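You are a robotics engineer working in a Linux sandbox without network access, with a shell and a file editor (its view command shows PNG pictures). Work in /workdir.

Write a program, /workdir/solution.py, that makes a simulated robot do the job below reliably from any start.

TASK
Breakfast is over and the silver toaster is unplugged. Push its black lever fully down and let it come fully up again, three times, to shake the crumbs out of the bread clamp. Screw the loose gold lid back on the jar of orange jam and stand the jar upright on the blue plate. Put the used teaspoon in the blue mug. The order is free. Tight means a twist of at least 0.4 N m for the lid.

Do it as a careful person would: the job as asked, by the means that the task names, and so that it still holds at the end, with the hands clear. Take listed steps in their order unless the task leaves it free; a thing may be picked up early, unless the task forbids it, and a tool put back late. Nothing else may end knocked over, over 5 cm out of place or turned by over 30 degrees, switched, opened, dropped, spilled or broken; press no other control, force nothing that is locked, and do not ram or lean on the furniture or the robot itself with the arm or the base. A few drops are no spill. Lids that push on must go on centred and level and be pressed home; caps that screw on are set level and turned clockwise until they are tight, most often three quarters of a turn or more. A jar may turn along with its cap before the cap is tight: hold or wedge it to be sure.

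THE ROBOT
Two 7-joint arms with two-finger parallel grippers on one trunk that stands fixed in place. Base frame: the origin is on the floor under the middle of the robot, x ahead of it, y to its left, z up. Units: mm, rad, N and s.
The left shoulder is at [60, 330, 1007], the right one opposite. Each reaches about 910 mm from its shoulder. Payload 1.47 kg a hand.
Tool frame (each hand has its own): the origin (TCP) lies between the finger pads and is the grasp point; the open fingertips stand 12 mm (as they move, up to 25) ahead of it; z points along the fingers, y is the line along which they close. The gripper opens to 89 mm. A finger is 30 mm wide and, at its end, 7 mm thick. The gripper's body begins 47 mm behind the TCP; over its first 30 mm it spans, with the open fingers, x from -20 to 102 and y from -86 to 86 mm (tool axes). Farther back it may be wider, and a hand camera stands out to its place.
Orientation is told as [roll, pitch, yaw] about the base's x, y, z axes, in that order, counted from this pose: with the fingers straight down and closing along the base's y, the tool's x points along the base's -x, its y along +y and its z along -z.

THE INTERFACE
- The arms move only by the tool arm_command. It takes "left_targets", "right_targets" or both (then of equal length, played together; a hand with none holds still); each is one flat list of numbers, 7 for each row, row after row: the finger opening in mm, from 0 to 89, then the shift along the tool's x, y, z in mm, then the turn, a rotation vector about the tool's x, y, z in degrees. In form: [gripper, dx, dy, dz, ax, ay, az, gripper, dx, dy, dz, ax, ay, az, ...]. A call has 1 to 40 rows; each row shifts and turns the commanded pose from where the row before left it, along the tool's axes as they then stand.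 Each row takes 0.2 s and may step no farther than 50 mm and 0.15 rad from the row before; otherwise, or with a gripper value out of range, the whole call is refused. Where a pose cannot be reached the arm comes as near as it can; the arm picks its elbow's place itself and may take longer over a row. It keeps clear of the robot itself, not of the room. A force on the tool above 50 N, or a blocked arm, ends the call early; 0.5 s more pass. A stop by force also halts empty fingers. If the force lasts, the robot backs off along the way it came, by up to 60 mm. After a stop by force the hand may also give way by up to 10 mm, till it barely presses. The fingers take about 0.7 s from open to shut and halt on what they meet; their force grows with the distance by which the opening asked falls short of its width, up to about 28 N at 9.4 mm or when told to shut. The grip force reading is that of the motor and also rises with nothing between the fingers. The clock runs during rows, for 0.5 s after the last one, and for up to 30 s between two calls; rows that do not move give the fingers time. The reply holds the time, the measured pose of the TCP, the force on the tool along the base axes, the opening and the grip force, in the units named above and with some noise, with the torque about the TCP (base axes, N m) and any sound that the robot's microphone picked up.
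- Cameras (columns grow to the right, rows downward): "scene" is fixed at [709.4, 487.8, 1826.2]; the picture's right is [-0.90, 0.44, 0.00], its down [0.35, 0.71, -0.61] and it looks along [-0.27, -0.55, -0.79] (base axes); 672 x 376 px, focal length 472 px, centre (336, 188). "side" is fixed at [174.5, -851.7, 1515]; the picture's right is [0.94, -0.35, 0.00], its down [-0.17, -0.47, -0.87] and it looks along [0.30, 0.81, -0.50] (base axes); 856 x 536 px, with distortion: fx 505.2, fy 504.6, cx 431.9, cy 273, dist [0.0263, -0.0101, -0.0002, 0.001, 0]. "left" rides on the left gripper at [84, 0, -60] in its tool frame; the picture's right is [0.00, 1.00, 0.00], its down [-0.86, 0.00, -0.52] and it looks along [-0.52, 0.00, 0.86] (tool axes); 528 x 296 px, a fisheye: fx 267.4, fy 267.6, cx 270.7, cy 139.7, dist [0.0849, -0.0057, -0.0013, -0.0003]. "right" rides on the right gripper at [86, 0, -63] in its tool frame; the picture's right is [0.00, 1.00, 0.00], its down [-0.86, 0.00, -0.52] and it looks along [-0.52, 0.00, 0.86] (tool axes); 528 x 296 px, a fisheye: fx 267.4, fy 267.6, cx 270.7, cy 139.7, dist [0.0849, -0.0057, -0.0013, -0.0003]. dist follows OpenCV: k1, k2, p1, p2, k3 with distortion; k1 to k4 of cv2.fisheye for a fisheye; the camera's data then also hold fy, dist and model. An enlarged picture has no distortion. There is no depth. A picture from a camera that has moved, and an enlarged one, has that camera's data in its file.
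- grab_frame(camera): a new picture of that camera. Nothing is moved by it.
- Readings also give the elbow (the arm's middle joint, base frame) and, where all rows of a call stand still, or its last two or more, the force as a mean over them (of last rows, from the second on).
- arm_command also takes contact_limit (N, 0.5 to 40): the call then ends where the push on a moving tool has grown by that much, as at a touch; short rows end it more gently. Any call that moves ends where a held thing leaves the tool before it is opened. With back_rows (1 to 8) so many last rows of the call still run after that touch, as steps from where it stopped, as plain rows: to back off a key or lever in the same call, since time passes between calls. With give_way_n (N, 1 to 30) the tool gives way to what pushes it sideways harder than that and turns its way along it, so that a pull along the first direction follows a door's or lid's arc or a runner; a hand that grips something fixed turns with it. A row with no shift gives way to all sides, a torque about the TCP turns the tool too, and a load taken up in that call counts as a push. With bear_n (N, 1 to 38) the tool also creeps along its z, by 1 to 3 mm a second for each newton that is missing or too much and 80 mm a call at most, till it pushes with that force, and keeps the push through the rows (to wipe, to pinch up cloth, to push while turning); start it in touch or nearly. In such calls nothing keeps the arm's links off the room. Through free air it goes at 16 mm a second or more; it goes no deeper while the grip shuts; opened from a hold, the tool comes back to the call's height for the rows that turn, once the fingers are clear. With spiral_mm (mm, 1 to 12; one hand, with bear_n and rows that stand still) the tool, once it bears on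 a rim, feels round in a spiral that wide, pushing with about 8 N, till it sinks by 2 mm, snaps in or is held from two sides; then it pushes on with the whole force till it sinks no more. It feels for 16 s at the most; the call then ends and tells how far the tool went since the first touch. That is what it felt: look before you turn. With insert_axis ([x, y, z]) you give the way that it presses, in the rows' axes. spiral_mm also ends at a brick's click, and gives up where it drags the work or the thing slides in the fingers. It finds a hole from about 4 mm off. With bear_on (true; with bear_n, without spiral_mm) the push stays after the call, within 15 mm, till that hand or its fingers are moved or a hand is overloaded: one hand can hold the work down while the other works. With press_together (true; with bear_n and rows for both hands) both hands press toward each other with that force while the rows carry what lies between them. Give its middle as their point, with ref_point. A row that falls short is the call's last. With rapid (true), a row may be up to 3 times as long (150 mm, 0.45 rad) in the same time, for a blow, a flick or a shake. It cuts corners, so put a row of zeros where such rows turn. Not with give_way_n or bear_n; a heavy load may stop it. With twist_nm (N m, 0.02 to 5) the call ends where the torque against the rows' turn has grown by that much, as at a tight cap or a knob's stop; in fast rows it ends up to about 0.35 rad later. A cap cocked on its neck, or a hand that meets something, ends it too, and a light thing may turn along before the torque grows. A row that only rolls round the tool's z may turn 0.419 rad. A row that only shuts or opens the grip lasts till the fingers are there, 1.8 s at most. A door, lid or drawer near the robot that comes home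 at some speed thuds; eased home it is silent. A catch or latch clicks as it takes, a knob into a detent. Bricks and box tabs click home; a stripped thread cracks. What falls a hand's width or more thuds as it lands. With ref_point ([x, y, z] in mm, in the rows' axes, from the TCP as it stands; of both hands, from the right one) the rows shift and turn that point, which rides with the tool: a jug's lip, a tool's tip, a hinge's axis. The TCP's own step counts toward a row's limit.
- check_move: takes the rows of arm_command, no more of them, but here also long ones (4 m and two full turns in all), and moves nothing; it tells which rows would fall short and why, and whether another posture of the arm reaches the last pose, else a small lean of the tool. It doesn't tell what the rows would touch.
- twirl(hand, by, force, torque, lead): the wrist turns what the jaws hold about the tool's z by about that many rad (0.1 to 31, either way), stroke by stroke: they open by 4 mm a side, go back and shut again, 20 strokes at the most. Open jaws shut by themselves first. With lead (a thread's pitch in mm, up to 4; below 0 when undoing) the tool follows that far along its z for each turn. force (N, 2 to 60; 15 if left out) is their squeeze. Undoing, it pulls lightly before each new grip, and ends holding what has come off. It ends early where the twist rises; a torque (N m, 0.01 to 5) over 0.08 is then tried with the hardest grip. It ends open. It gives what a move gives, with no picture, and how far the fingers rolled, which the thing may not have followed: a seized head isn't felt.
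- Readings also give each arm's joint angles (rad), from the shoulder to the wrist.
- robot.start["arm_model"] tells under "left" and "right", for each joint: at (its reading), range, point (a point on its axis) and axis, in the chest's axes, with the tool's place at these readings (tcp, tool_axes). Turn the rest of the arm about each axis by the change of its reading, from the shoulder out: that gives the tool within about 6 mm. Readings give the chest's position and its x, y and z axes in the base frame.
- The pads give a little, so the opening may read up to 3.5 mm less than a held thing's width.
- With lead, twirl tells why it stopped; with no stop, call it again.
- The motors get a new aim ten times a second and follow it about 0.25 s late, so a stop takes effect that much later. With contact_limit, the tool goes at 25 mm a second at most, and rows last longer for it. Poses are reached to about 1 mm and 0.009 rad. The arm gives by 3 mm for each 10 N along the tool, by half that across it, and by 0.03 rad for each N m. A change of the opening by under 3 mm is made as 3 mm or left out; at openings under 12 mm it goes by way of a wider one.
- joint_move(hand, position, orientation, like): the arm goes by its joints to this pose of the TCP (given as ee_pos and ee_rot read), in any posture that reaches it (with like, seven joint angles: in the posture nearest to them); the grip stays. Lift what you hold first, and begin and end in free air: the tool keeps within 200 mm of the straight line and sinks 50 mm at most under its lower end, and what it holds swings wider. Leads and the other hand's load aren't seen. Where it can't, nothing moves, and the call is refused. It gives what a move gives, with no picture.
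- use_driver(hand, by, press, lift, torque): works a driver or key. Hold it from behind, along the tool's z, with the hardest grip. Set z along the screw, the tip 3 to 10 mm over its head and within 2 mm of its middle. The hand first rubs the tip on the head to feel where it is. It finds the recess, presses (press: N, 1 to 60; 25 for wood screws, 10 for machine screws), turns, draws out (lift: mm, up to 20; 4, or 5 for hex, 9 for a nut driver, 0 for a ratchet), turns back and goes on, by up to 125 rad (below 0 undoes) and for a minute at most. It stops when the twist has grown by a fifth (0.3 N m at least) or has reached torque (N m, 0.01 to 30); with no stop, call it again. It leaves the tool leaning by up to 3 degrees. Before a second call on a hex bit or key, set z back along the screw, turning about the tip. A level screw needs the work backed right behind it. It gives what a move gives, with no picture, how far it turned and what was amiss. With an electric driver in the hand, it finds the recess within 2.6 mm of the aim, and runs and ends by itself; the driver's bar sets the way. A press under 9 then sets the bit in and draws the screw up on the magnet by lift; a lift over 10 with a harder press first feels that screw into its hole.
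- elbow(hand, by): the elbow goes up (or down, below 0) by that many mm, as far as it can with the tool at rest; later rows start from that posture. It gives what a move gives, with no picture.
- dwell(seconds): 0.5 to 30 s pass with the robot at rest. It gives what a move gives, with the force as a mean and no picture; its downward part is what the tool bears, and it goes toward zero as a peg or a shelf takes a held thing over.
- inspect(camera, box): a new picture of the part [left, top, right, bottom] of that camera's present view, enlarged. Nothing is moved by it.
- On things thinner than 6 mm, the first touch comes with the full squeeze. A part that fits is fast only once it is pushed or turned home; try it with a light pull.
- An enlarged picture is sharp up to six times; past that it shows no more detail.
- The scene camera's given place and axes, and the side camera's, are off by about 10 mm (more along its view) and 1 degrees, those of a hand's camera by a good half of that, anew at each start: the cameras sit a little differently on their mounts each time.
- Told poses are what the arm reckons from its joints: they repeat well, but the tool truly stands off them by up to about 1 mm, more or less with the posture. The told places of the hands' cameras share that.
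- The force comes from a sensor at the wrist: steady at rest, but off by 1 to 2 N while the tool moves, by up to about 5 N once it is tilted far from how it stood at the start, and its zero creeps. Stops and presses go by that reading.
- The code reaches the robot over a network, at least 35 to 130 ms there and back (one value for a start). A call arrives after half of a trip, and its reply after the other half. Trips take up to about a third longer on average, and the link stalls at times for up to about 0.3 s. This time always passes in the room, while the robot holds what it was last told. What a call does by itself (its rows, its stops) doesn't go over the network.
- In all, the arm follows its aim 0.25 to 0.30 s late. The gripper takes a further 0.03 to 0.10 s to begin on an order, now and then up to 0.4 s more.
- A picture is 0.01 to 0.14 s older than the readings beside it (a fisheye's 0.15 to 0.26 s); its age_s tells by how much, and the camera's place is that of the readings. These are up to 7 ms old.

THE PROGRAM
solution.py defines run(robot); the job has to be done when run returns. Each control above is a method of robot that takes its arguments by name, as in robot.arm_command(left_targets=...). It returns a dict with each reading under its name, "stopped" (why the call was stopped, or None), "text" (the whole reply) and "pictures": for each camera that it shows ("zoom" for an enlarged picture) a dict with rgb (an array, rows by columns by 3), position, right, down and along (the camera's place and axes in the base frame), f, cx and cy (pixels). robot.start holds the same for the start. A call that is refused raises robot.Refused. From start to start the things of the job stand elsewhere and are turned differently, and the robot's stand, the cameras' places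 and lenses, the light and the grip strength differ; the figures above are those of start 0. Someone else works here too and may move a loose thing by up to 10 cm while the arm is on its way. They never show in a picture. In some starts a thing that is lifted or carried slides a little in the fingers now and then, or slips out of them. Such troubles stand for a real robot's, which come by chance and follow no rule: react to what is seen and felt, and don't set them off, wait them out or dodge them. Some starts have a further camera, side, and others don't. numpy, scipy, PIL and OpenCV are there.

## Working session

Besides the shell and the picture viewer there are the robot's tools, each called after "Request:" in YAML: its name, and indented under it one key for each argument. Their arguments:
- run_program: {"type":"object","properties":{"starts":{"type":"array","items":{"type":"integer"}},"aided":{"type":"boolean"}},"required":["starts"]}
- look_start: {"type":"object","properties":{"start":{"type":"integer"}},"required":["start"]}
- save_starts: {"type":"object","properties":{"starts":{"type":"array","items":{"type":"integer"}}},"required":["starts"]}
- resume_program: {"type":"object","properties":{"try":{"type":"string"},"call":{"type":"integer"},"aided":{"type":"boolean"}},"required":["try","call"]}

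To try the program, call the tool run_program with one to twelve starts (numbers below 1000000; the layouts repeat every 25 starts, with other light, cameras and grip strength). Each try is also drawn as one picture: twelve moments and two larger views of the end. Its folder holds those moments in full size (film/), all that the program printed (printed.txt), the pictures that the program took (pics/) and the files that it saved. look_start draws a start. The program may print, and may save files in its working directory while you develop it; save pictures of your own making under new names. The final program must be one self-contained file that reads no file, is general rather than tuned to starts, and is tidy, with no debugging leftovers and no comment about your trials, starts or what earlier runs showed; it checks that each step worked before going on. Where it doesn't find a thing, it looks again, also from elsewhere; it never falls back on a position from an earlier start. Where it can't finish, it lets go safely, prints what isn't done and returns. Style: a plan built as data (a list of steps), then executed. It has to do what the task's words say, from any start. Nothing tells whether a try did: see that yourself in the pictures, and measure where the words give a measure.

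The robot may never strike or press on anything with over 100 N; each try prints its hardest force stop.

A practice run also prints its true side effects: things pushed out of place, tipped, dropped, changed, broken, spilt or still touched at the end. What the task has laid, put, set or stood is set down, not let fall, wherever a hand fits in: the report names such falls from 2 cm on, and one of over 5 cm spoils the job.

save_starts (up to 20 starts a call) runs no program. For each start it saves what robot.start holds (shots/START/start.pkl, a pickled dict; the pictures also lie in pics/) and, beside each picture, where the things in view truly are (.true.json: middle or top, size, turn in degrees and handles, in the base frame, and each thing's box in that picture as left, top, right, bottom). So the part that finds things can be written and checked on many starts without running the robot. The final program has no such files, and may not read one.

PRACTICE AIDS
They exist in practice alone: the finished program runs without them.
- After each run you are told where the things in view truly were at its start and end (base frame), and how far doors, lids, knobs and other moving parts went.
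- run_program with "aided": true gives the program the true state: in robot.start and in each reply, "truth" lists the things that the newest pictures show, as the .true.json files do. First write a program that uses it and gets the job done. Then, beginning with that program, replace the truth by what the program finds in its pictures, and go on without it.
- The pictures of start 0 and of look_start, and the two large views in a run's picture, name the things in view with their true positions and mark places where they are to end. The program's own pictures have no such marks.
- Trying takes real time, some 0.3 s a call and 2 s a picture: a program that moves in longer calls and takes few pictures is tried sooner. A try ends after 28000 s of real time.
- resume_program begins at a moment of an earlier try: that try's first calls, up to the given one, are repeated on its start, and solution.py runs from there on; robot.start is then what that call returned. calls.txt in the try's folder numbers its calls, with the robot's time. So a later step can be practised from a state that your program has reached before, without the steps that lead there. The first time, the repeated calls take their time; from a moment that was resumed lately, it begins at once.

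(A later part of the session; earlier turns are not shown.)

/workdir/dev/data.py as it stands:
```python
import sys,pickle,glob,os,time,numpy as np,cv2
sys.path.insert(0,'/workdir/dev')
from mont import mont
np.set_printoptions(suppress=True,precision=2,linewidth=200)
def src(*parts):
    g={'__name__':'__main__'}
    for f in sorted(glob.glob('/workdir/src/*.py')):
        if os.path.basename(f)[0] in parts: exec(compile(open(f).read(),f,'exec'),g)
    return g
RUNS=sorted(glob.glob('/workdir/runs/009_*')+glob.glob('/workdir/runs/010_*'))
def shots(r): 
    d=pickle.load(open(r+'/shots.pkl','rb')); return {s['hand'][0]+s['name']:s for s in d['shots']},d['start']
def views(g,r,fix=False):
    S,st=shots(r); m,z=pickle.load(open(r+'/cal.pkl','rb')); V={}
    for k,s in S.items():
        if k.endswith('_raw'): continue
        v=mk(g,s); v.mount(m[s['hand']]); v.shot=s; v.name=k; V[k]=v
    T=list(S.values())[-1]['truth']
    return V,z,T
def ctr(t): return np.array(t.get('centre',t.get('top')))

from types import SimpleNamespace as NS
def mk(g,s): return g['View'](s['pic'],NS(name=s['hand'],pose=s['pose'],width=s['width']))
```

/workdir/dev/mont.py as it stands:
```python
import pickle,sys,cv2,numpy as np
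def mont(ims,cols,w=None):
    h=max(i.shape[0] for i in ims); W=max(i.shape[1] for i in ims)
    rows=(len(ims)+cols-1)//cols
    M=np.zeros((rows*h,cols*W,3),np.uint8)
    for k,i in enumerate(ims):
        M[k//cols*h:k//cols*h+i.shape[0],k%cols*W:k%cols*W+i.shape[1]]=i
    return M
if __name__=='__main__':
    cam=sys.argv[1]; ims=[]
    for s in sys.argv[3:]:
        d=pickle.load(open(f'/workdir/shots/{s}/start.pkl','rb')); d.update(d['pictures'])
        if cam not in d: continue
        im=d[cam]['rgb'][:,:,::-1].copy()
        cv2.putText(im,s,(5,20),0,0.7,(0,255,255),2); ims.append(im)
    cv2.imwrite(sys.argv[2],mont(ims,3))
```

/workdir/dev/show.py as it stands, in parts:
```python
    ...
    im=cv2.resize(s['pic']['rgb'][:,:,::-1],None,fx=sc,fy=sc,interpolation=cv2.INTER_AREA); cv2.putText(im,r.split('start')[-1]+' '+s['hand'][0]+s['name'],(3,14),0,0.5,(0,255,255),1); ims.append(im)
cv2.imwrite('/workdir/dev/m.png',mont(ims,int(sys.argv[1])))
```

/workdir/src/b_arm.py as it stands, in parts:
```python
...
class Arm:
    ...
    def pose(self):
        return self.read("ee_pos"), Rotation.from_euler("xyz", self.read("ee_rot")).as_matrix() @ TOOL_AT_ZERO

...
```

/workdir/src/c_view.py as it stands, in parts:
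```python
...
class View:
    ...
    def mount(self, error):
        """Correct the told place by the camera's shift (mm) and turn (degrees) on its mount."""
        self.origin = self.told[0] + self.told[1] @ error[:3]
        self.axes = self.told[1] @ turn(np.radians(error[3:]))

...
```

```bash
cd /workdir; grep -n "" runs/012_start0/log.txt | grep -v -E "inspect| joi " | sed -n 1,150p | cut -c1-250 | grep -v -E "arm [lr] 1  p.*w88"
```

```text
34:== SURVEY level 916.7 bowl 280 handle 72
35:==     lid [498.4, 20.5, 916.7] err [-1.6, 0.5]
36:==     jar [547.0, -106.4, 916.7] err [-5.0, 0.6]
37:==     mug [710.3, -155.5, 916.7] err [-2.7, 0.5]
38:==     plate [469.4, 205.5, 916.7] err [-0.6, 0.5]
39:==     lever [760.4, 69.0, 1078.7] err [-1.6, -1.0]
40:==     spoon [427.3, -409.6, 916.7] err [-2.7, 2.4]
41:== STEP feel the counter's height
42:#34 61s arm r 1  p[300.3, -430.2, 1280.1] F[-0.2, -0.2, -0.1] T[0.04, -0.02, 0.01] w0.0  | right joints allow a turn about the tool's z of: [1.745, -5.934]
44:#36 66s arm r 8  p[419.9, -0.3, 970.6] F[0.1, -0.2, 0.0] T[0.05, 0.02, 0.02] w0.0  | right joints allow a turn about the tool's z of: [2.967, -2.967]
45:#37 70s arm r 20 {'contact_limit': 3} p[420.0, 0.1, 939.7] F[-0.2, -0.4, 0.5] T[0.02, -0.02, 0.02] w0.0 STOP stopped in row 18 (right hand): the force on the tool changed by as much as was asked; the commanded pose now lies on the row's line, as f
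46:== STEP OK
48:#39 72s arm r 2  p[419.4, -0.4, 970.6] F[-0.5, -0.2, -0.1] T[0.04, -0.08, 0.01] w0.0  | right joints allow a turn about the tool's z of: [2.967, -2.967]
49:#40 74s arm r 8  p[419.4, -1.3, 1192.1] F[-0.3, -0.1, 0.0] T[0.02, -0.04, 0.01] w0.0  | right joints allow a turn about the tool's z of: [2.967, -2.967]
84:== SURVEY level 914.9 bowl 280 handle 72
85:==     lid [498.9, 20.3, 914.9] err [-1.1, 0.3]
86:==     jar [547.4, -106.1, 914.9] err [-4.6, 0.9]
87:==     mug [711.1, -155.2, 914.9] err [-1.9, 0.8]
88:==     plate [469.9, 205.2, 914.9] err [-0.1, 0.2]
89:==     lever [761.0, 69.4, 1076.9] err [-1.0, -0.6]
90:==     spoon [428.3, -408.9, 914.9] err [-1.7, 3.1]
91:== STEP screw the lid on the jar
94:#77 146s arm r 6  p[499.0, 19.9, 1047.7] F[0.0, -0.2, -0.3] T[0.04, 0.01, 0.0] w88.8  | right joints allow a turn about the tool's z of: [2.094, -4.189]
97:== near lid [498.1, 21.0, 914.9] err [-1.9, 1.0]
98:#80 150s arm r 14 {'contact_limit': 4} p[497.4, 20.4, 993.2] F[-0.3, -0.2, 0.2] T[0.04, -0.05, 0.01] w88.8  | right joints allow a turn about the tool's z of: [2.094, -4.189]
101:== near lid [498.9, 21.0, 914.9] err [-1.1, 1.0]
102:#83 155s arm r 14 {'contact_limit': 4} p[497.5, 20.4, 938.3] F[-0.3, -0.2, 0.1] T[0.04, -0.05, 0.01] w88.8  | right joints allow a turn about the tool's z of: [2.094, -4.189]
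105:== near lid [499.0, 20.6, 914.9] err [-1.0, 0.6]
106:#86 158s arm r 1  p[497.6, 20.5, 938.6] F[-0.3, -0.4, 0.0] T[0.07, -0.04, 0.01] w61.1  | right joints allow a turn about the tool's z of: [2.094, -4.189]
107:#87 160s arm r 7  p[498.0, 20.0, 1065.4] F[-0.2, -0.2, -0.3] T[0.04, -0.02, 0.0] w61.1  | right joints allow a turn about the tool's z of: [2.094, -4.189]
108:#88 163s arm r 10  p[602.5, -129.4, 1065.0] F[-0.3, -0.3, -0.2] T[0.05, -0.03, 0.01] w61.1  | right joints allow a turn about the tool's z of: [2.443, -3.84]
111:#91 170s arm l 6  p[505.7, -8.8, 1026.3] F[0.1, -0.1, 0.0] T[0.04, -0.04, 0.01] w88.8  | left joints allow a turn about the tool's z of: [0.524, -5.585]
114:== near jar [549.4, -106.3, 914.9] err [-2.6, 0.7]
115:#94 176s arm l 21 {'contact_limit': 4} p[537.5, -78.2, 1000.9] F[0.0, -0.1, -0.1] T[0.05, -0.05, 0.01] w88.8  | left joints allow a turn about the tool's z of: [0.349, -5.76]
118:== near jar [549.9, -106.2, 914.9] err [-2.1, 0.8]
119:#97 180s arm l 10 {'contact_limit': 4} p[547.1, -101.3, 973.3] F[0.2, 0.0, 0.1] T[0.06, -0.03, -0.02] w88.8  | left joints allow a turn about the tool's z of: [0.349, -6.283]
122:== near jar [551.9, -108.8, 914.9] err [-0.1, -1.8]
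123:#100 182s arm l 1  p[547.9, -100.7, 973.6] F[0.2, -0.1, 0.1] T[0.05, -0.06, 0.04] w69.9  | left joints allow a turn about the tool's z of: [0.349, -6.283]
124:#101 183s arm r 1  p[602.2, -128.9, 1065.1] F[-0.3, -0.2, -0.2] T[0.03, -0.03, 0.0] w61.1  | right joints allow a turn about the tool's z of: [2.443, -3.84]
126:== rim [555.1, -107.8, 914.9] err [4.1, 0.2]
127:#103 185s arm r 4  p[553.8, -108.2, 1064.9] F[0.0, -0.4, -0.3] T[0.07, 0.01, 0.01] w61.1  | right joints allow a turn about the tool's z of: [2.269, -3.84]
128:#104 186s arm r 1  p[554.0, -108.0, 1053.6] F[-0.2, -0.1, 0.1] T[0.03, -0.02, 0.01] w61.1  | right joints allow a turn about the tool's z of: [2.269, -3.84]
129:#105 188s arm r 12 {'contact_limit': 4} p[554.0, -107.9, 1041.0] F[0.0, 0.0, 0.6] T[0.0, 0.02, 0.01] w61.1 STOP stopped in row 10 (right hand): the force on the tool changed by as much as was asked; the commanded pose now lies on the row's line, 
130:#106 195s arm r 5 {'bear_n': 10, 'spiral_mm': 7} p[553.6, -107.5, 1035.5] F[-0.1, -0.1, -0.3] T[0.02, -0.02, 0.01] w61.1 STOP stopped in row 5 (right hand): it sank and bears again, or is held from two sides; the commanded pose is now the measure
131:Setback: the lid did not settle on the jar's neck
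133:#108 197s arm l 2  p[537.7, -77.4, 1000.5] F[0.3, -0.3, 0.1] T[0.07, -0.04, 0.0] w88.8  | left joints allow a turn about the tool's z of: [0.349, -5.76]
134:#109 198s arm l 3  p[505.7, -9.3, 1027.1] F[0.0, -0.3, -0.1] T[0.06, -0.04, 0.02] w88.8  | left joints allow a turn about the tool's z of: [0.524, -5.585]
135:#110 200s arm l 6  p[505.7, -8.7, 1191.2] F[0.3, -0.1, -0.4] T[0.01, -0.06, -0.02] w88.8  | left joints allow a turn about the tool's z of: [1.047, -5.061]
138:#113 207s arm r 2  p[555.0, -108.3, 1052.2] F[-0.1, 0.0, -0.2] T[0.02, -0.01, 0.0] w61.1  | right joints allow a turn about the tool's z of: [2.269, -3.84]
139:#114 208s arm r 1  p[555.0, -107.9, 1063.8] F[0.0, 0.0, -0.7] T[0.0, 0.0, 0.0] w61.1  | right joints allow a turn about the tool's z of: [2.269, -3.84]
140:#115 209s arm r 4  p[603.4, -128.8, 1063.7] F[-0.1, -0.3, 0.0] T[0.05, -0.02, 0.0] w61.1  | right joints allow a turn about the tool's z of: [2.443, -3.84]
141:#116 212s arm r 12  p[499.2, 20.3, 1064.0] F[-0.2, -0.2, -0.1] T[0.04, -0.03, 0.01] w61.1  | right joints allow a turn about the tool's z of: [2.094, -4.189]
142:#117 221s arm r 40 {'contact_limit': 3} p[499.3, 20.8, 984.2] F[-0.1, 0.0, -0.2] T[0.01, 0.0, 0.01] w61.1  | right joints allow a turn about the tool's z of: [2.094, -4.189]
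143:#118 226s arm r 25 {'contact_limit': 3} p[499.5, 20.9, 940.4] F[-0.3, 0.1, 0.0] T[0.01, -0.07, 0.02] w61.1 STOP stopped in row 24 (right hand): the force on the tool changed by as much as was asked; the commanded pose now lies on the row's line, 
144:#119 228s arm r 1  p[499.5, 20.9, 940.4] F[-0.2, 0.0, 0.0] T[0.0, -0.03, 0.01] w86.1  | right joints allow a turn about the tool's z of: [2.094, -4.712]
145:#120 229s arm r 2  p[499.3, 20.8, 995.2] F[0.0, 0.3, -0.1] T[-0.05, -0.01, 0.01] w86.1  | right joints allow a turn about the tool's z of: [2.094, -4.189]
146:#121 231s arm r 8  p[452.4, -17.9, 1190.5] F[-0.2, -0.3, 0.1] T[0.05, -0.04, 0.0] w86.1  | right joints allow a turn about the tool's z of: [1.92, -4.189]
181:== SURVEY level 914.9 bowl 280 handle 72
182:==     lid [502.0, 20.3, 914.9] err [-1.0, 1.3]
183:==     jar [546.6, -105.7, 914.9] err [-4.4, 2.3]
184:==     mug [710.7, -154.9, 914.9] err [-2.3, 1.1]
185:==     plate [469.8, 205.9, 914.9] err [-0.2, 0.9]
186:==     lever [760.6, 70.0, 1076.9] err [-1.4, 0.0]
187:==     spoon [428.4, -410.6, 914.9] err [-1.6, 1.4]
188:== STEP screw the lid on the jar
191:#158 300s arm r 6  p[502.1, 19.8, 1047.1] F[-0.4, 0.1, 0.1] T[-0.01, -0.05, 0.01] w88.8  | right joints allow a turn about the tool's z of: [2.094, -4.189]
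194:== near lid [501.4, 20.3, 914.9] err [-1.6, 1.3]
195:#161 304s arm r 14 {'contact_limit': 4} p[501.9, 20.0, 993.0] F[-0.2, -0.4, -0.1] T[0.07, -0.03, 0.01] w88.8  | right joints allow a turn about the tool's z of: [2.094, -4.189]
198:== near lid [502.1, 20.2, 914.9] err [-0.9, 1.2]
199:#164 309s arm r 14 {'contact_limit': 4} p[503.6, 19.3, 938.0] F[0.0, -0.3, 0.0] T[0.04, 0.01, 0.02] w88.8  | right joints allow a turn about the tool's z of: [2.094, -4.712]
202:== near lid [502.0, 19.5, 914.9] err [-1.0, 0.5]
203:#167 311s arm r 1  p[503.0, 19.9, 938.4] F[0.0, -0.1, -0.2] T[0.02, 0.0, 0.02] w61.1  | right joints allow a turn about the tool's z of: [2.094, -4.712]
204:#168 313s arm r 7  p[503.0, 19.3, 1065.4] F[0.0, -0.1, -0.2] T[0.02, 0.0, 0.01] w61.1  | right joints allow a turn about the tool's z of: [2.094, -4.189]
205:#169 316s arm r 10  p[604.1, -129.1, 1064.4] F[-0.2, -0.3, -0.1] T[0.05, -0.03, 0.02] w61.1  | right joints allow a turn about the tool's z of: [2.443, -3.84]
208:#172 324s arm l 6  p[504.9, -8.5, 1026.6] F[0.5, -0.4, -0.1] T[0.04, -0.04, -0.03] w88.8  | left joints allow a turn about the tool's z of: [0.524, -5.585]
211:== near jar [548.6, -106.5, 914.9] err [-2.4, 1.5]
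212:#175 329s arm l 21 {'contact_limit': 4} p[537.3, -77.7, 1001.3] F[0.3, 0.0, -0.4] T[0.01, -0.05, -0.02] w88.8  | left joints allow a turn about the tool's z of: [0.349, -5.76]
215:== near jar [549.6, -106.0, 914.9] err [-1.4, 2.0]
216:#178 333s arm l 10 {'contact_limit': 4} p[547.2, -100.0, 973.3] F[0.5, -0.3, -0.4] T[0.02, -0.06, -0.03] w88.8  | left joints allow a turn about the tool's z of: [0.349, -6.283]
219:== near jar [550.7, -108.0, 914.9] err [-0.3, -0.0]
220:#181 336s arm l 1  p[547.4, -99.6, 973.5] F[0.6, -0.3, -0.2] T[0.01, -0.08, 0.0] w69.9  | left joints allow a turn about the tool's z of: [0.349, -6.283]
221:#182 337s arm r 1  p[603.6, -128.6, 1064.4] F[0.0, -0.3, 0.0] T[0.05, 0.01, 0.02] w61.1  | right joints allow a turn about the tool's z of: [2.443, -3.84]
223:== rim [551.0, -108.2, 914.9] err [0.0, -0.2]
224:#184 338s arm r 4  p[552.7, -109.1, 1064.7] F[-0.2, -0.1, 0.0] T[0.03, -0.03, 0.01] w61.1  | right joints allow a turn about the tool's z of: [2.269, -3.84]
225:#185 339s arm r 1  p[552.7, -108.8, 1053.6] F[-0.1, -0.3, 0.1] T[0.05, -0.01, 0.02] w61.1  | right joints allow a turn about the tool's z of: [2.269, -3.84]
226:#186 342s arm r 12 {'contact_limit': 4} p[552.9, -108.5, 1041.0] F[0.3, 0.0, 0.7] T[0.06, 0.01, 0.01] w61.1 STOP stopped in row 10 (right hand): the force on the tool changed by as much as was asked; the commanded pose now lies on the row's line,
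227:#187 345s arm r 5 {'bear_n': 10, 'spiral_mm': 7} p[551.5, -107.5, 1032.8] F[-0.1, 0.0, 0.4] T[0.04, -0.01, 0.02] w60.9 STOP stopped in row 5 (right hand): it sank and bears again, or is held from two sides; the commanded pose is now the measured 
228:#188 349s arm r 16 {'twist_nm': 0.2} p[550.9, -107.8, 1032.1] F[-3.2, -0.1, 2.7] T[0.08, 0.01, 0.09] w60.9  | right joints allow a turn about the tool's z of: [0.873, -5.236]
229:#189 350s arm r 1  p[550.7, -107.8, 1032.0] F[-0.1, -0.4, 0.0] T[0.07, 0.0, 0.03] w72.0  | right joints allow a turn about the tool's z of: [0.873, -5.236]
230:#190 354s arm r 16  p[551.6, -107.5, 1031.0] F[-0.1, -0.2, 0.0] T[0.03, -0.01, 0.02] w72.0  | right joints allow a turn about the tool's z of: [2.269, -3.84]
231:#191 355s arm r 2  p[551.7, -107.5, 1031.0] F[-0.1, -0.2, -0.1] T[0.03, -0.02, 0.02] w72.0  | right joints allow a turn about the tool's z of: [2.269, -3.84]
232:#192 357s arm r 1  p[551.7, -107.5, 1031.1] F[-0.2, 0.0, 0.0] T[0.01, -0.03, 0.02] w60.5  | right joints allow a turn about the tool's z of: [2.269, -3.84]
233:#193 360s arm r 16 {'twist_nm': 0.2} p[550.8, -107.7, 1030.3] F[-3.3, 0.0, 2.6] T[0.07, 0.11, 0.05] w60.5  | right joints allow a turn about the tool's z of: [0.873, -5.236]
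234:#194 362s arm r 1  p[551.9, -108.3, 1029.0] F[-0.2, -0.2, 0.0] T[0.04, -0.02, 0.02] w71.6  | right joints allow a turn about the tool's z of: [0.873, -5.236]
235:#195 365s arm r 16  p[551.8, -108.3, 1029.9] F[0.2, -0.1, -0.1] T[0.02, 0.03, 0.02] w71.6  | right joints allow a turn about the tool's z of: [2.269, -3.84]
236:#196 366s arm r 2  p[551.8, -108.3, 1030.0] F[0.0, -0.3, 0.0] T[0.05, -0.01, 0.02] w71.6  | right joints allow a turn about the tool's z of: [2.269, -3.84]
237:#197 368s arm r 1  p[552.0, -107.9, 1030.3] F[0.1, 0.1, 2.4] T[0.0, 0.03, 0.02] w60.5  | right joints allow a turn about the tool's z of: [2.269, -3.84]
238:#198 372s arm r 16 {'twist_nm': 0.2} p[551.1, -108.3, 1029.5] F[-4.3, -2.6, 4.5] T[-0.05, 0.08, 0.06] w60.5  | right joints allow a turn about the tool's z of: [0.873, -5.236]
239:#199 373s arm r 1  p[550.9, -108.3, 1029.4] F[0.0, -0.3, 0.0] T[0.06, 0.01, 0.02] w72.5  | right joints allow a turn about the tool's z of: [0.873, -5.236]
```

```bash
cd /workdir && cat > dev/lg.sh <<'E'
#!/bin/bash
# lg.sh RUN FROM TO [W]
R=$(ls -d /workdir/runs/$1* | tail -1)
sed -n "${2:-1},${3:-99999}p" $R/log.txt | grep -v -E "inspect| joi |arm [lr] 1  p.*w88" | sed -E 's/\| (right|left) joints allow[^]]*\]//; s/stopped in row ([0-9]+) \([a-z]+ hand\)/r\1/; s/the force on the tool changed by as much as was asked.*/touch/; s/; the commanded pose.*//; s/, /,/g' | cut -c1-${4:-220}
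E
chmod +x dev/lg.sh; dev/lg.sh 012 240 320; grep -n -E "STEP|Setback" runs/012_start0/log.txt | head -60 | tr '\n' ';' | cut -c1-2500
```

```text
#200 377s arm r 16  p[551.3,-107.3,1027.7] F[0.2,-0.2,-0.1] T[0.03,0.03,0.03] w72.5  
#201 378s arm r 2  p[551.3,-107.3,1027.7] F[0.2,-0.2,-0.1] T[0.02,0.03,0.03] w72.5  
#202 380s arm r 1  p[551.3,-107.3,1027.9] F[0.2,-0.2,-0.1] T[0.02,0.06,0.02] w60.5  
#203 381s arm r 16 {'twist_nm': 0.2} p[551.3,-107.6,1027.7] F[0.4,0.0,0.0] T[0.04,0.01,-0.26] w60.5 STOP r4: the torque grew by the amount asked
#204 382s arm r 1  p[551.3,-107.4,1027.7] F[0.0,-0.2,0.1] T[0.04,0.0,0.02] w72.5  
#205 383s arm r 2  p[551.6,-107.6,1030.0] F[0.0,-0.1,-0.1] T[0.02,-0.01,0.01] w72.5  
#206 384s arm r 2  p[551.5,-107.6,1029.8] F[0.0,-0.1,0.0] T[0.03,0.0,0.01] w72.5  
#207 386s arm r 1  p[551.5,-107.7,1029.9] F[0.2,0.1,0.1] T[0.01,0.02,0.02] w61.1  
#208 387s arm r 3  p[551.4,-107.7,1029.9] F[0.0,-0.6,0.0] T[0.05,0.02,0.32] w61.1  
#209 389s arm r 3  p[551.4,-107.7,1029.9] F[0.0,-0.6,0.0] T[0.02,0.06,0.34] w61.1  
#210 390s arm r 3  p[551.3,-107.7,1029.9] F[0.0,-0.7,0.0] T[0.06,-0.01,0.41] w61.1  
#211 391s arm r 3  p[551.3,-107.7,1029.9] F[0.1,-0.5,0.0] T[0.03,0.0,0.44] w61.1  
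#212 392s arm r 3  p[551.2,-107.6,1029.9] F[-0.1,-0.3,0.1] T[0.05,-0.01,0.34] w61.1  
#213 394s arm r 3  p[551.1,-107.5,1029.8] F[-0.5,-0.4,0.0] T[0.07,0.0,0.5] w61.1  
#214 395s arm r 3  p[551.1,-107.5,1029.8] F[0.1,-0.6,0.1] T[0.06,0.04,0.52] w61.1  
#215 396s arm r 3  p[551.3,-107.5,1029.9] F[-2.4,0.0,0.1] T[0.09,0.05,0.59] w61.1  
== STEP OK
#218 400s arm l 2  p[536.7,-76.4,999.6] F[0.2,0.0,-0.1] T[0.06,-0.04,-0.01] w88.4  
#219 401s arm l 3  p[505.5,-6.6,1027.1] F[0.3,-0.1,0.1] T[0.08,-0.03,-0.03] w88.4  
#220 403s arm l 6  p[505.9,-7.4,1191.1] F[0.5,0.0,0.0] T[0.06,-0.03,-0.05] w88.4  
#223 409s arm r 2  p[551.2,-107.8,1084.4] F[0.2,-0.2,-0.1] T[0.02,0.04,0.03] w88.8  
#224 411s arm r 4  p[523.7,-120.7,1189.7] F[0.1,0.2,0.1] T[-0.04,0.02,0.02] w88.8  
== SURVEY level 914.9 bowl 280 handle 72
==     mug [711.1,-155.1,914.9] err [-1.9,0.9]
==     plate [469.9,206.3,914.9] err [-0.1,1.3]
==     lever [760.6,70.0,1076.9] err [-1.4,0.0]
==     spoon [428.0,-409.7,914.9] err [-2.0,2.3]
== STEP stand the jar where both hands reach it
Setback: the jar was not found
41:== STEP feel the counter's height;46:== STEP OK;91:== STEP screw the lid on the jar;131:Setback: the lid did not settle on the jar's neck;188:== STEP screw the lid on the jar;257:== STEP OK;305:== STEP stand the jar where both hands reach it;306:Setback: the jar was not found;346:== STEP stand the jar where both hands reach it;347:Setback: the jar was not found;387:== STEP stand the jar where both hands reach it;388:Setback: the jar was not found;428:== STEP stand the jar where both hands reach it;429:Setback: the jar was not found;469:== STEP stand the jar where both hands reach it;470:Setback: the jar was not found;510:== STEP screw the lid on the jar;511:Setback: the jar was not found;551:== STEP screw the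 lid on the jar;552:Setback: the jar was not found;592:== STEP screw the lid on the jar;593:Setback: the jar was not found;633:== STEP push the toaster's lever down three times;644:Setback: the lever's end stop was not felt;690:== STEP push the toaster's lever down three times;701:Setback: the lever's end stop was not felt;747:== STEP push the toaster's lever down three times;758:Setback: the lever's end stop was not felt;804:== STEP push the toaster's lever down three times;815:Setback: the lever's end stop was not felt;861:== STEP push the toaster's lever down three times;872:Setback: the lever's end stop was not felt;918:== STEP put the teaspoon in the blue mug;933:Setback: the spoon is no longer where it was;977:== STEP put the teaspoon in the blue mug;992:Setback: the spoon is no longer where it was;1036:== STEP put the teaspoon in the blue mug;1051:Setback: the spoon is no longer where it was;1095:== STEP put the teaspoon in the blue mug;1110:Setback: the spoon is no longer where it was;1154:== STEP put the teaspoon in the blue mug;1169:Setback: the spoon is no longer where it was;
```

```bash
cd /workdir && dev/lg.sh 012 633 645 330;  dev/lg.sh 012 918 934; grep "^#106 " runs/012_start0/log.txt | cut -c150-700;  grep "^#187 " runs/012_start0/log.txt | cut -c150-700; sed -n 259,298p runs/012_start0/log.txt | grep inspect | tr '\n' ' '; ls runs/012_start0/pics | head -30 | tr '\n' ' '; head -c 600 runs/012_start0/calls.txt
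```

```text
== STEP push the toaster's lever down three times
#531 990s arm l 1  p[300.0,430.0,1280.1] F[1.0,0.3,-0.1] T[-0.04,0.15,-0.01] w0.0  
#533 994s arm l 1  p[638.0,69.4,1223.2] F[1.3,0.6,-0.1] T[-0.06,0.14,-0.09] w0.0  
#534 995s arm l 1  p[638.0,69.5,1223.2] F[1.2,0.5,0.0] T[-0.04,0.14,-0.07] w0.0  
== near lever [762.8,70.2,1076.9] err [0.8,0.2]
#536 997s arm l 4  p[718.3,69.6,1145.8] F[1.4,0.3,0.2] T[-0.03,0.17,-0.08] w0.0  
#537 999s arm l 10 {'contact_limit': 4} p[746.8,70.4,1117.0] F[1.2,0.5,0.0] T[-0.04,0.14,-0.08] w0.0  
#538 1004s arm l 22 {'contact_limit': 12} p[746.6,70.4,1034.6] F[1.6,0.6,3.2] T[-0.03,0.11,-0.06] w0.0  
#539 1007s arm l 12 {'contact_limit': 6} p[746.4,70.1,1021.2] F[0.3,1.3,7.8] T[-0.04,0.05,-0.06] w0.0  
Setback: the lever's end stop was not felt
#540 1008s arm l 1  p[746.4,70.2,1033.9] F[1.4,0.8,2.8] T[-0.03,0.1,-0.07] w0.0  
== STEP put the teaspoon in the blue mug
#776 1446s arm r 1  p[300.0,-430.0,1280.2] F[-0.5,-0.2,0.0] T[0.05,-0.04,0.04] w50.0  
#778 1452s arm r 5  p[419.4,-356.1,1051.2] F[-0.2,0.3,0.3] T[-0.02,0.01,0.04] w50.0  
#779 1453s arm r 1  p[419.4,-356.1,1051.4] F[-0.3,0.0,0.1] T[0.01,-0.01,0.04] w50.0  
== near spoon [428.4,-409.3,914.9] err [-1.6,2.7]
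#781 1457s arm r 14 {'contact_limit': 4} p[421.0,-368.9,998.1] F[-0.3,0.1,0.0] T[0.01,-0.02,0.05] w50.0  
#782 1458s arm r 1  p[421.0,-368.7,998.3] F[-0.4,-0.1,0.0] T[0.03,-0.03,0.06] w50.0  
== near spoon [428.8,-409.6,914.9] err [-1.2,2.4]
#784 1461s arm r 14 {'contact_limit': 4} p[423.5,-382.9,945.6] F[-0.2,-0.2,0.0] T[0.05,0.0,0.04] w50.0  
#785 1462s arm r 1  p[423.6,-382.9,945.7] F[-0.3,0.0,0.1] T[0.01,-0.01,0.05] w50.0  
== near spoon None
Setback: the spoon is no longer where it was
 hand): it sank and bears again, or is held from two sides; the commanded pose is now the measured one | right joints allow a turn about the tool's z of: [2.269, -3.84] the right tool went since the first touch: [-0.6, 0.7, -5.5] stopped in row 5 (right hand): it sank and bears again, or is held from two sides; the commanded pose is now the measured one
and): it sank and bears again, or is held from two sides; the commanded pose is now the measured one | right joints allow a turn about the tool's z of: [2.269, -3.84] the right tool went since the first touch: [-1.5, 0.9, -7.4] stopped in row 5 (right hand): it sank and bears again, or is held from two sides; the commanded pose is now the measured one
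#229 inspect right #232 inspect right #235 inspect right #238 inspect right #241 inspect right #245 inspect left #248 inspect left #251 inspect left #254 inspect left #257 inspect left 000_left.json 000_left.png 000_right.json 000_right.png 000_scene.json 000_scene.png 000_side.json 000_side.png 005_zoom.json 005_zoom.png 009_zoom.json 009_zoom.png 013_zoom.json 013_zoom.png 016_zoom.json 016_zoom.png 020_zoom.json 020_zoom.png 025_zoom.json 025_zoom.png 028_zoom.json 028_zoom.png 032_zoom.json 032_zoom.png 035_zoom.json 035_zoom.png 039_zoom.json 039_zoom.png 056_zoom.json 056_zoom.png 1 5.3 s joint_move
2 6.8 s joint_move
3 7.7 s arm_command
4 7.8 s inspect
5 10.1 s joint_move
6 11.7 s arm_command
7 11.8 s inspect
8 17.5 s joint_move
9 18.4 s arm_command
10 18.5 s inspect
11 21.1 s joint_move
12 21.9 s arm_command
13 22.1 s inspect
14 23.3 s joint_move
15 24.2 s arm_command
16 24.3 s inspect
17 26.7 s joint_move
18 32.0 s joint_move
19 32.8 s arm_command
20 32.9 s inspect
21 34.4 s joint_move
22 35.3 s arm_command
23 35.4 s inspect
24 41.2 s joint_move
25 42.0 s arm_command
26 42.2 s inspect
27 44.9 s joint_move
28 45.7 s arm_command
29 45.8 s inspect
30 47.3 s joint_move
3
```

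```bash
cd /workdir && cat runs/012_start0/pics/005_zoom.json; cat >> dev/data.py <<'E'

import json
def looks(g,run):
    r=sorted(glob.glob(f'/workdir/runs/{run}*'))[-1]; S=pickle.load(open(r+'/shots.pkl','rb')); F=sorted(glob.glob(r+'/pics/*_zoom.png'),key=lambda f:int(os.path.basename(f).split('_')[0]))
    assert len(S)==len(F),(len(S),len(F))
    def get(s,f):
        j=json.load(open(f[:-3]+'json')); j['rgb']=cv2.imread(f)[:,:,::-1]
        v=g['View'](j,NS(name=s['hand'],pose=s['pose'],width=s['width'])); v.mount(s['mount']); v.shot=s; v.file=f; return v
    return {s['n']:(lambda s=s,f=f:get(s,f)) for s,f in zip(S,F)}
E
cat > dev/sh.py <<'E'
from data import *
g=src(*'abc'); ims=[]; sc=float(os.environ.get('SC',0.7))
for a in sys.argv[2:]:
    run,ns=a.split(':'); L=looks(g,run)
    for n in ns.split(','):
        for k in ([k for k in L if int(n.split('-')[0])<=k<=int(n.split('-')[1])] if '-' in n else [int(n)]):
            im=cv2.resize(L[k]().rgb[:,:,::-1],None,fx=sc,fy=sc,interpolation=cv2.INTER_AREA); cv2.putText(im,f'{run} #{k}',(3,14),0,0.5,(0,255,255),1); ims.append(im)
cv2.imwrite('/workdir/dev/m.png',mont(ims,int(sys.argv[1])))
E
cd dev && python sh.py 4 012:79,82,85,93,96,99,102,183,229,238,241,254,535,780,783,786
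```

```text
{"position": [313.0, -59.9, 1342.8], "right": [-0.0008, 1.0, -0.0006], "down": [0.8575, 0.001, 0.5145], "along": [0.5145, -0.0001, -0.8575], "f": 374.1, "cx": 265.1, "cy": 254.8, "age_s": 0.188}
```

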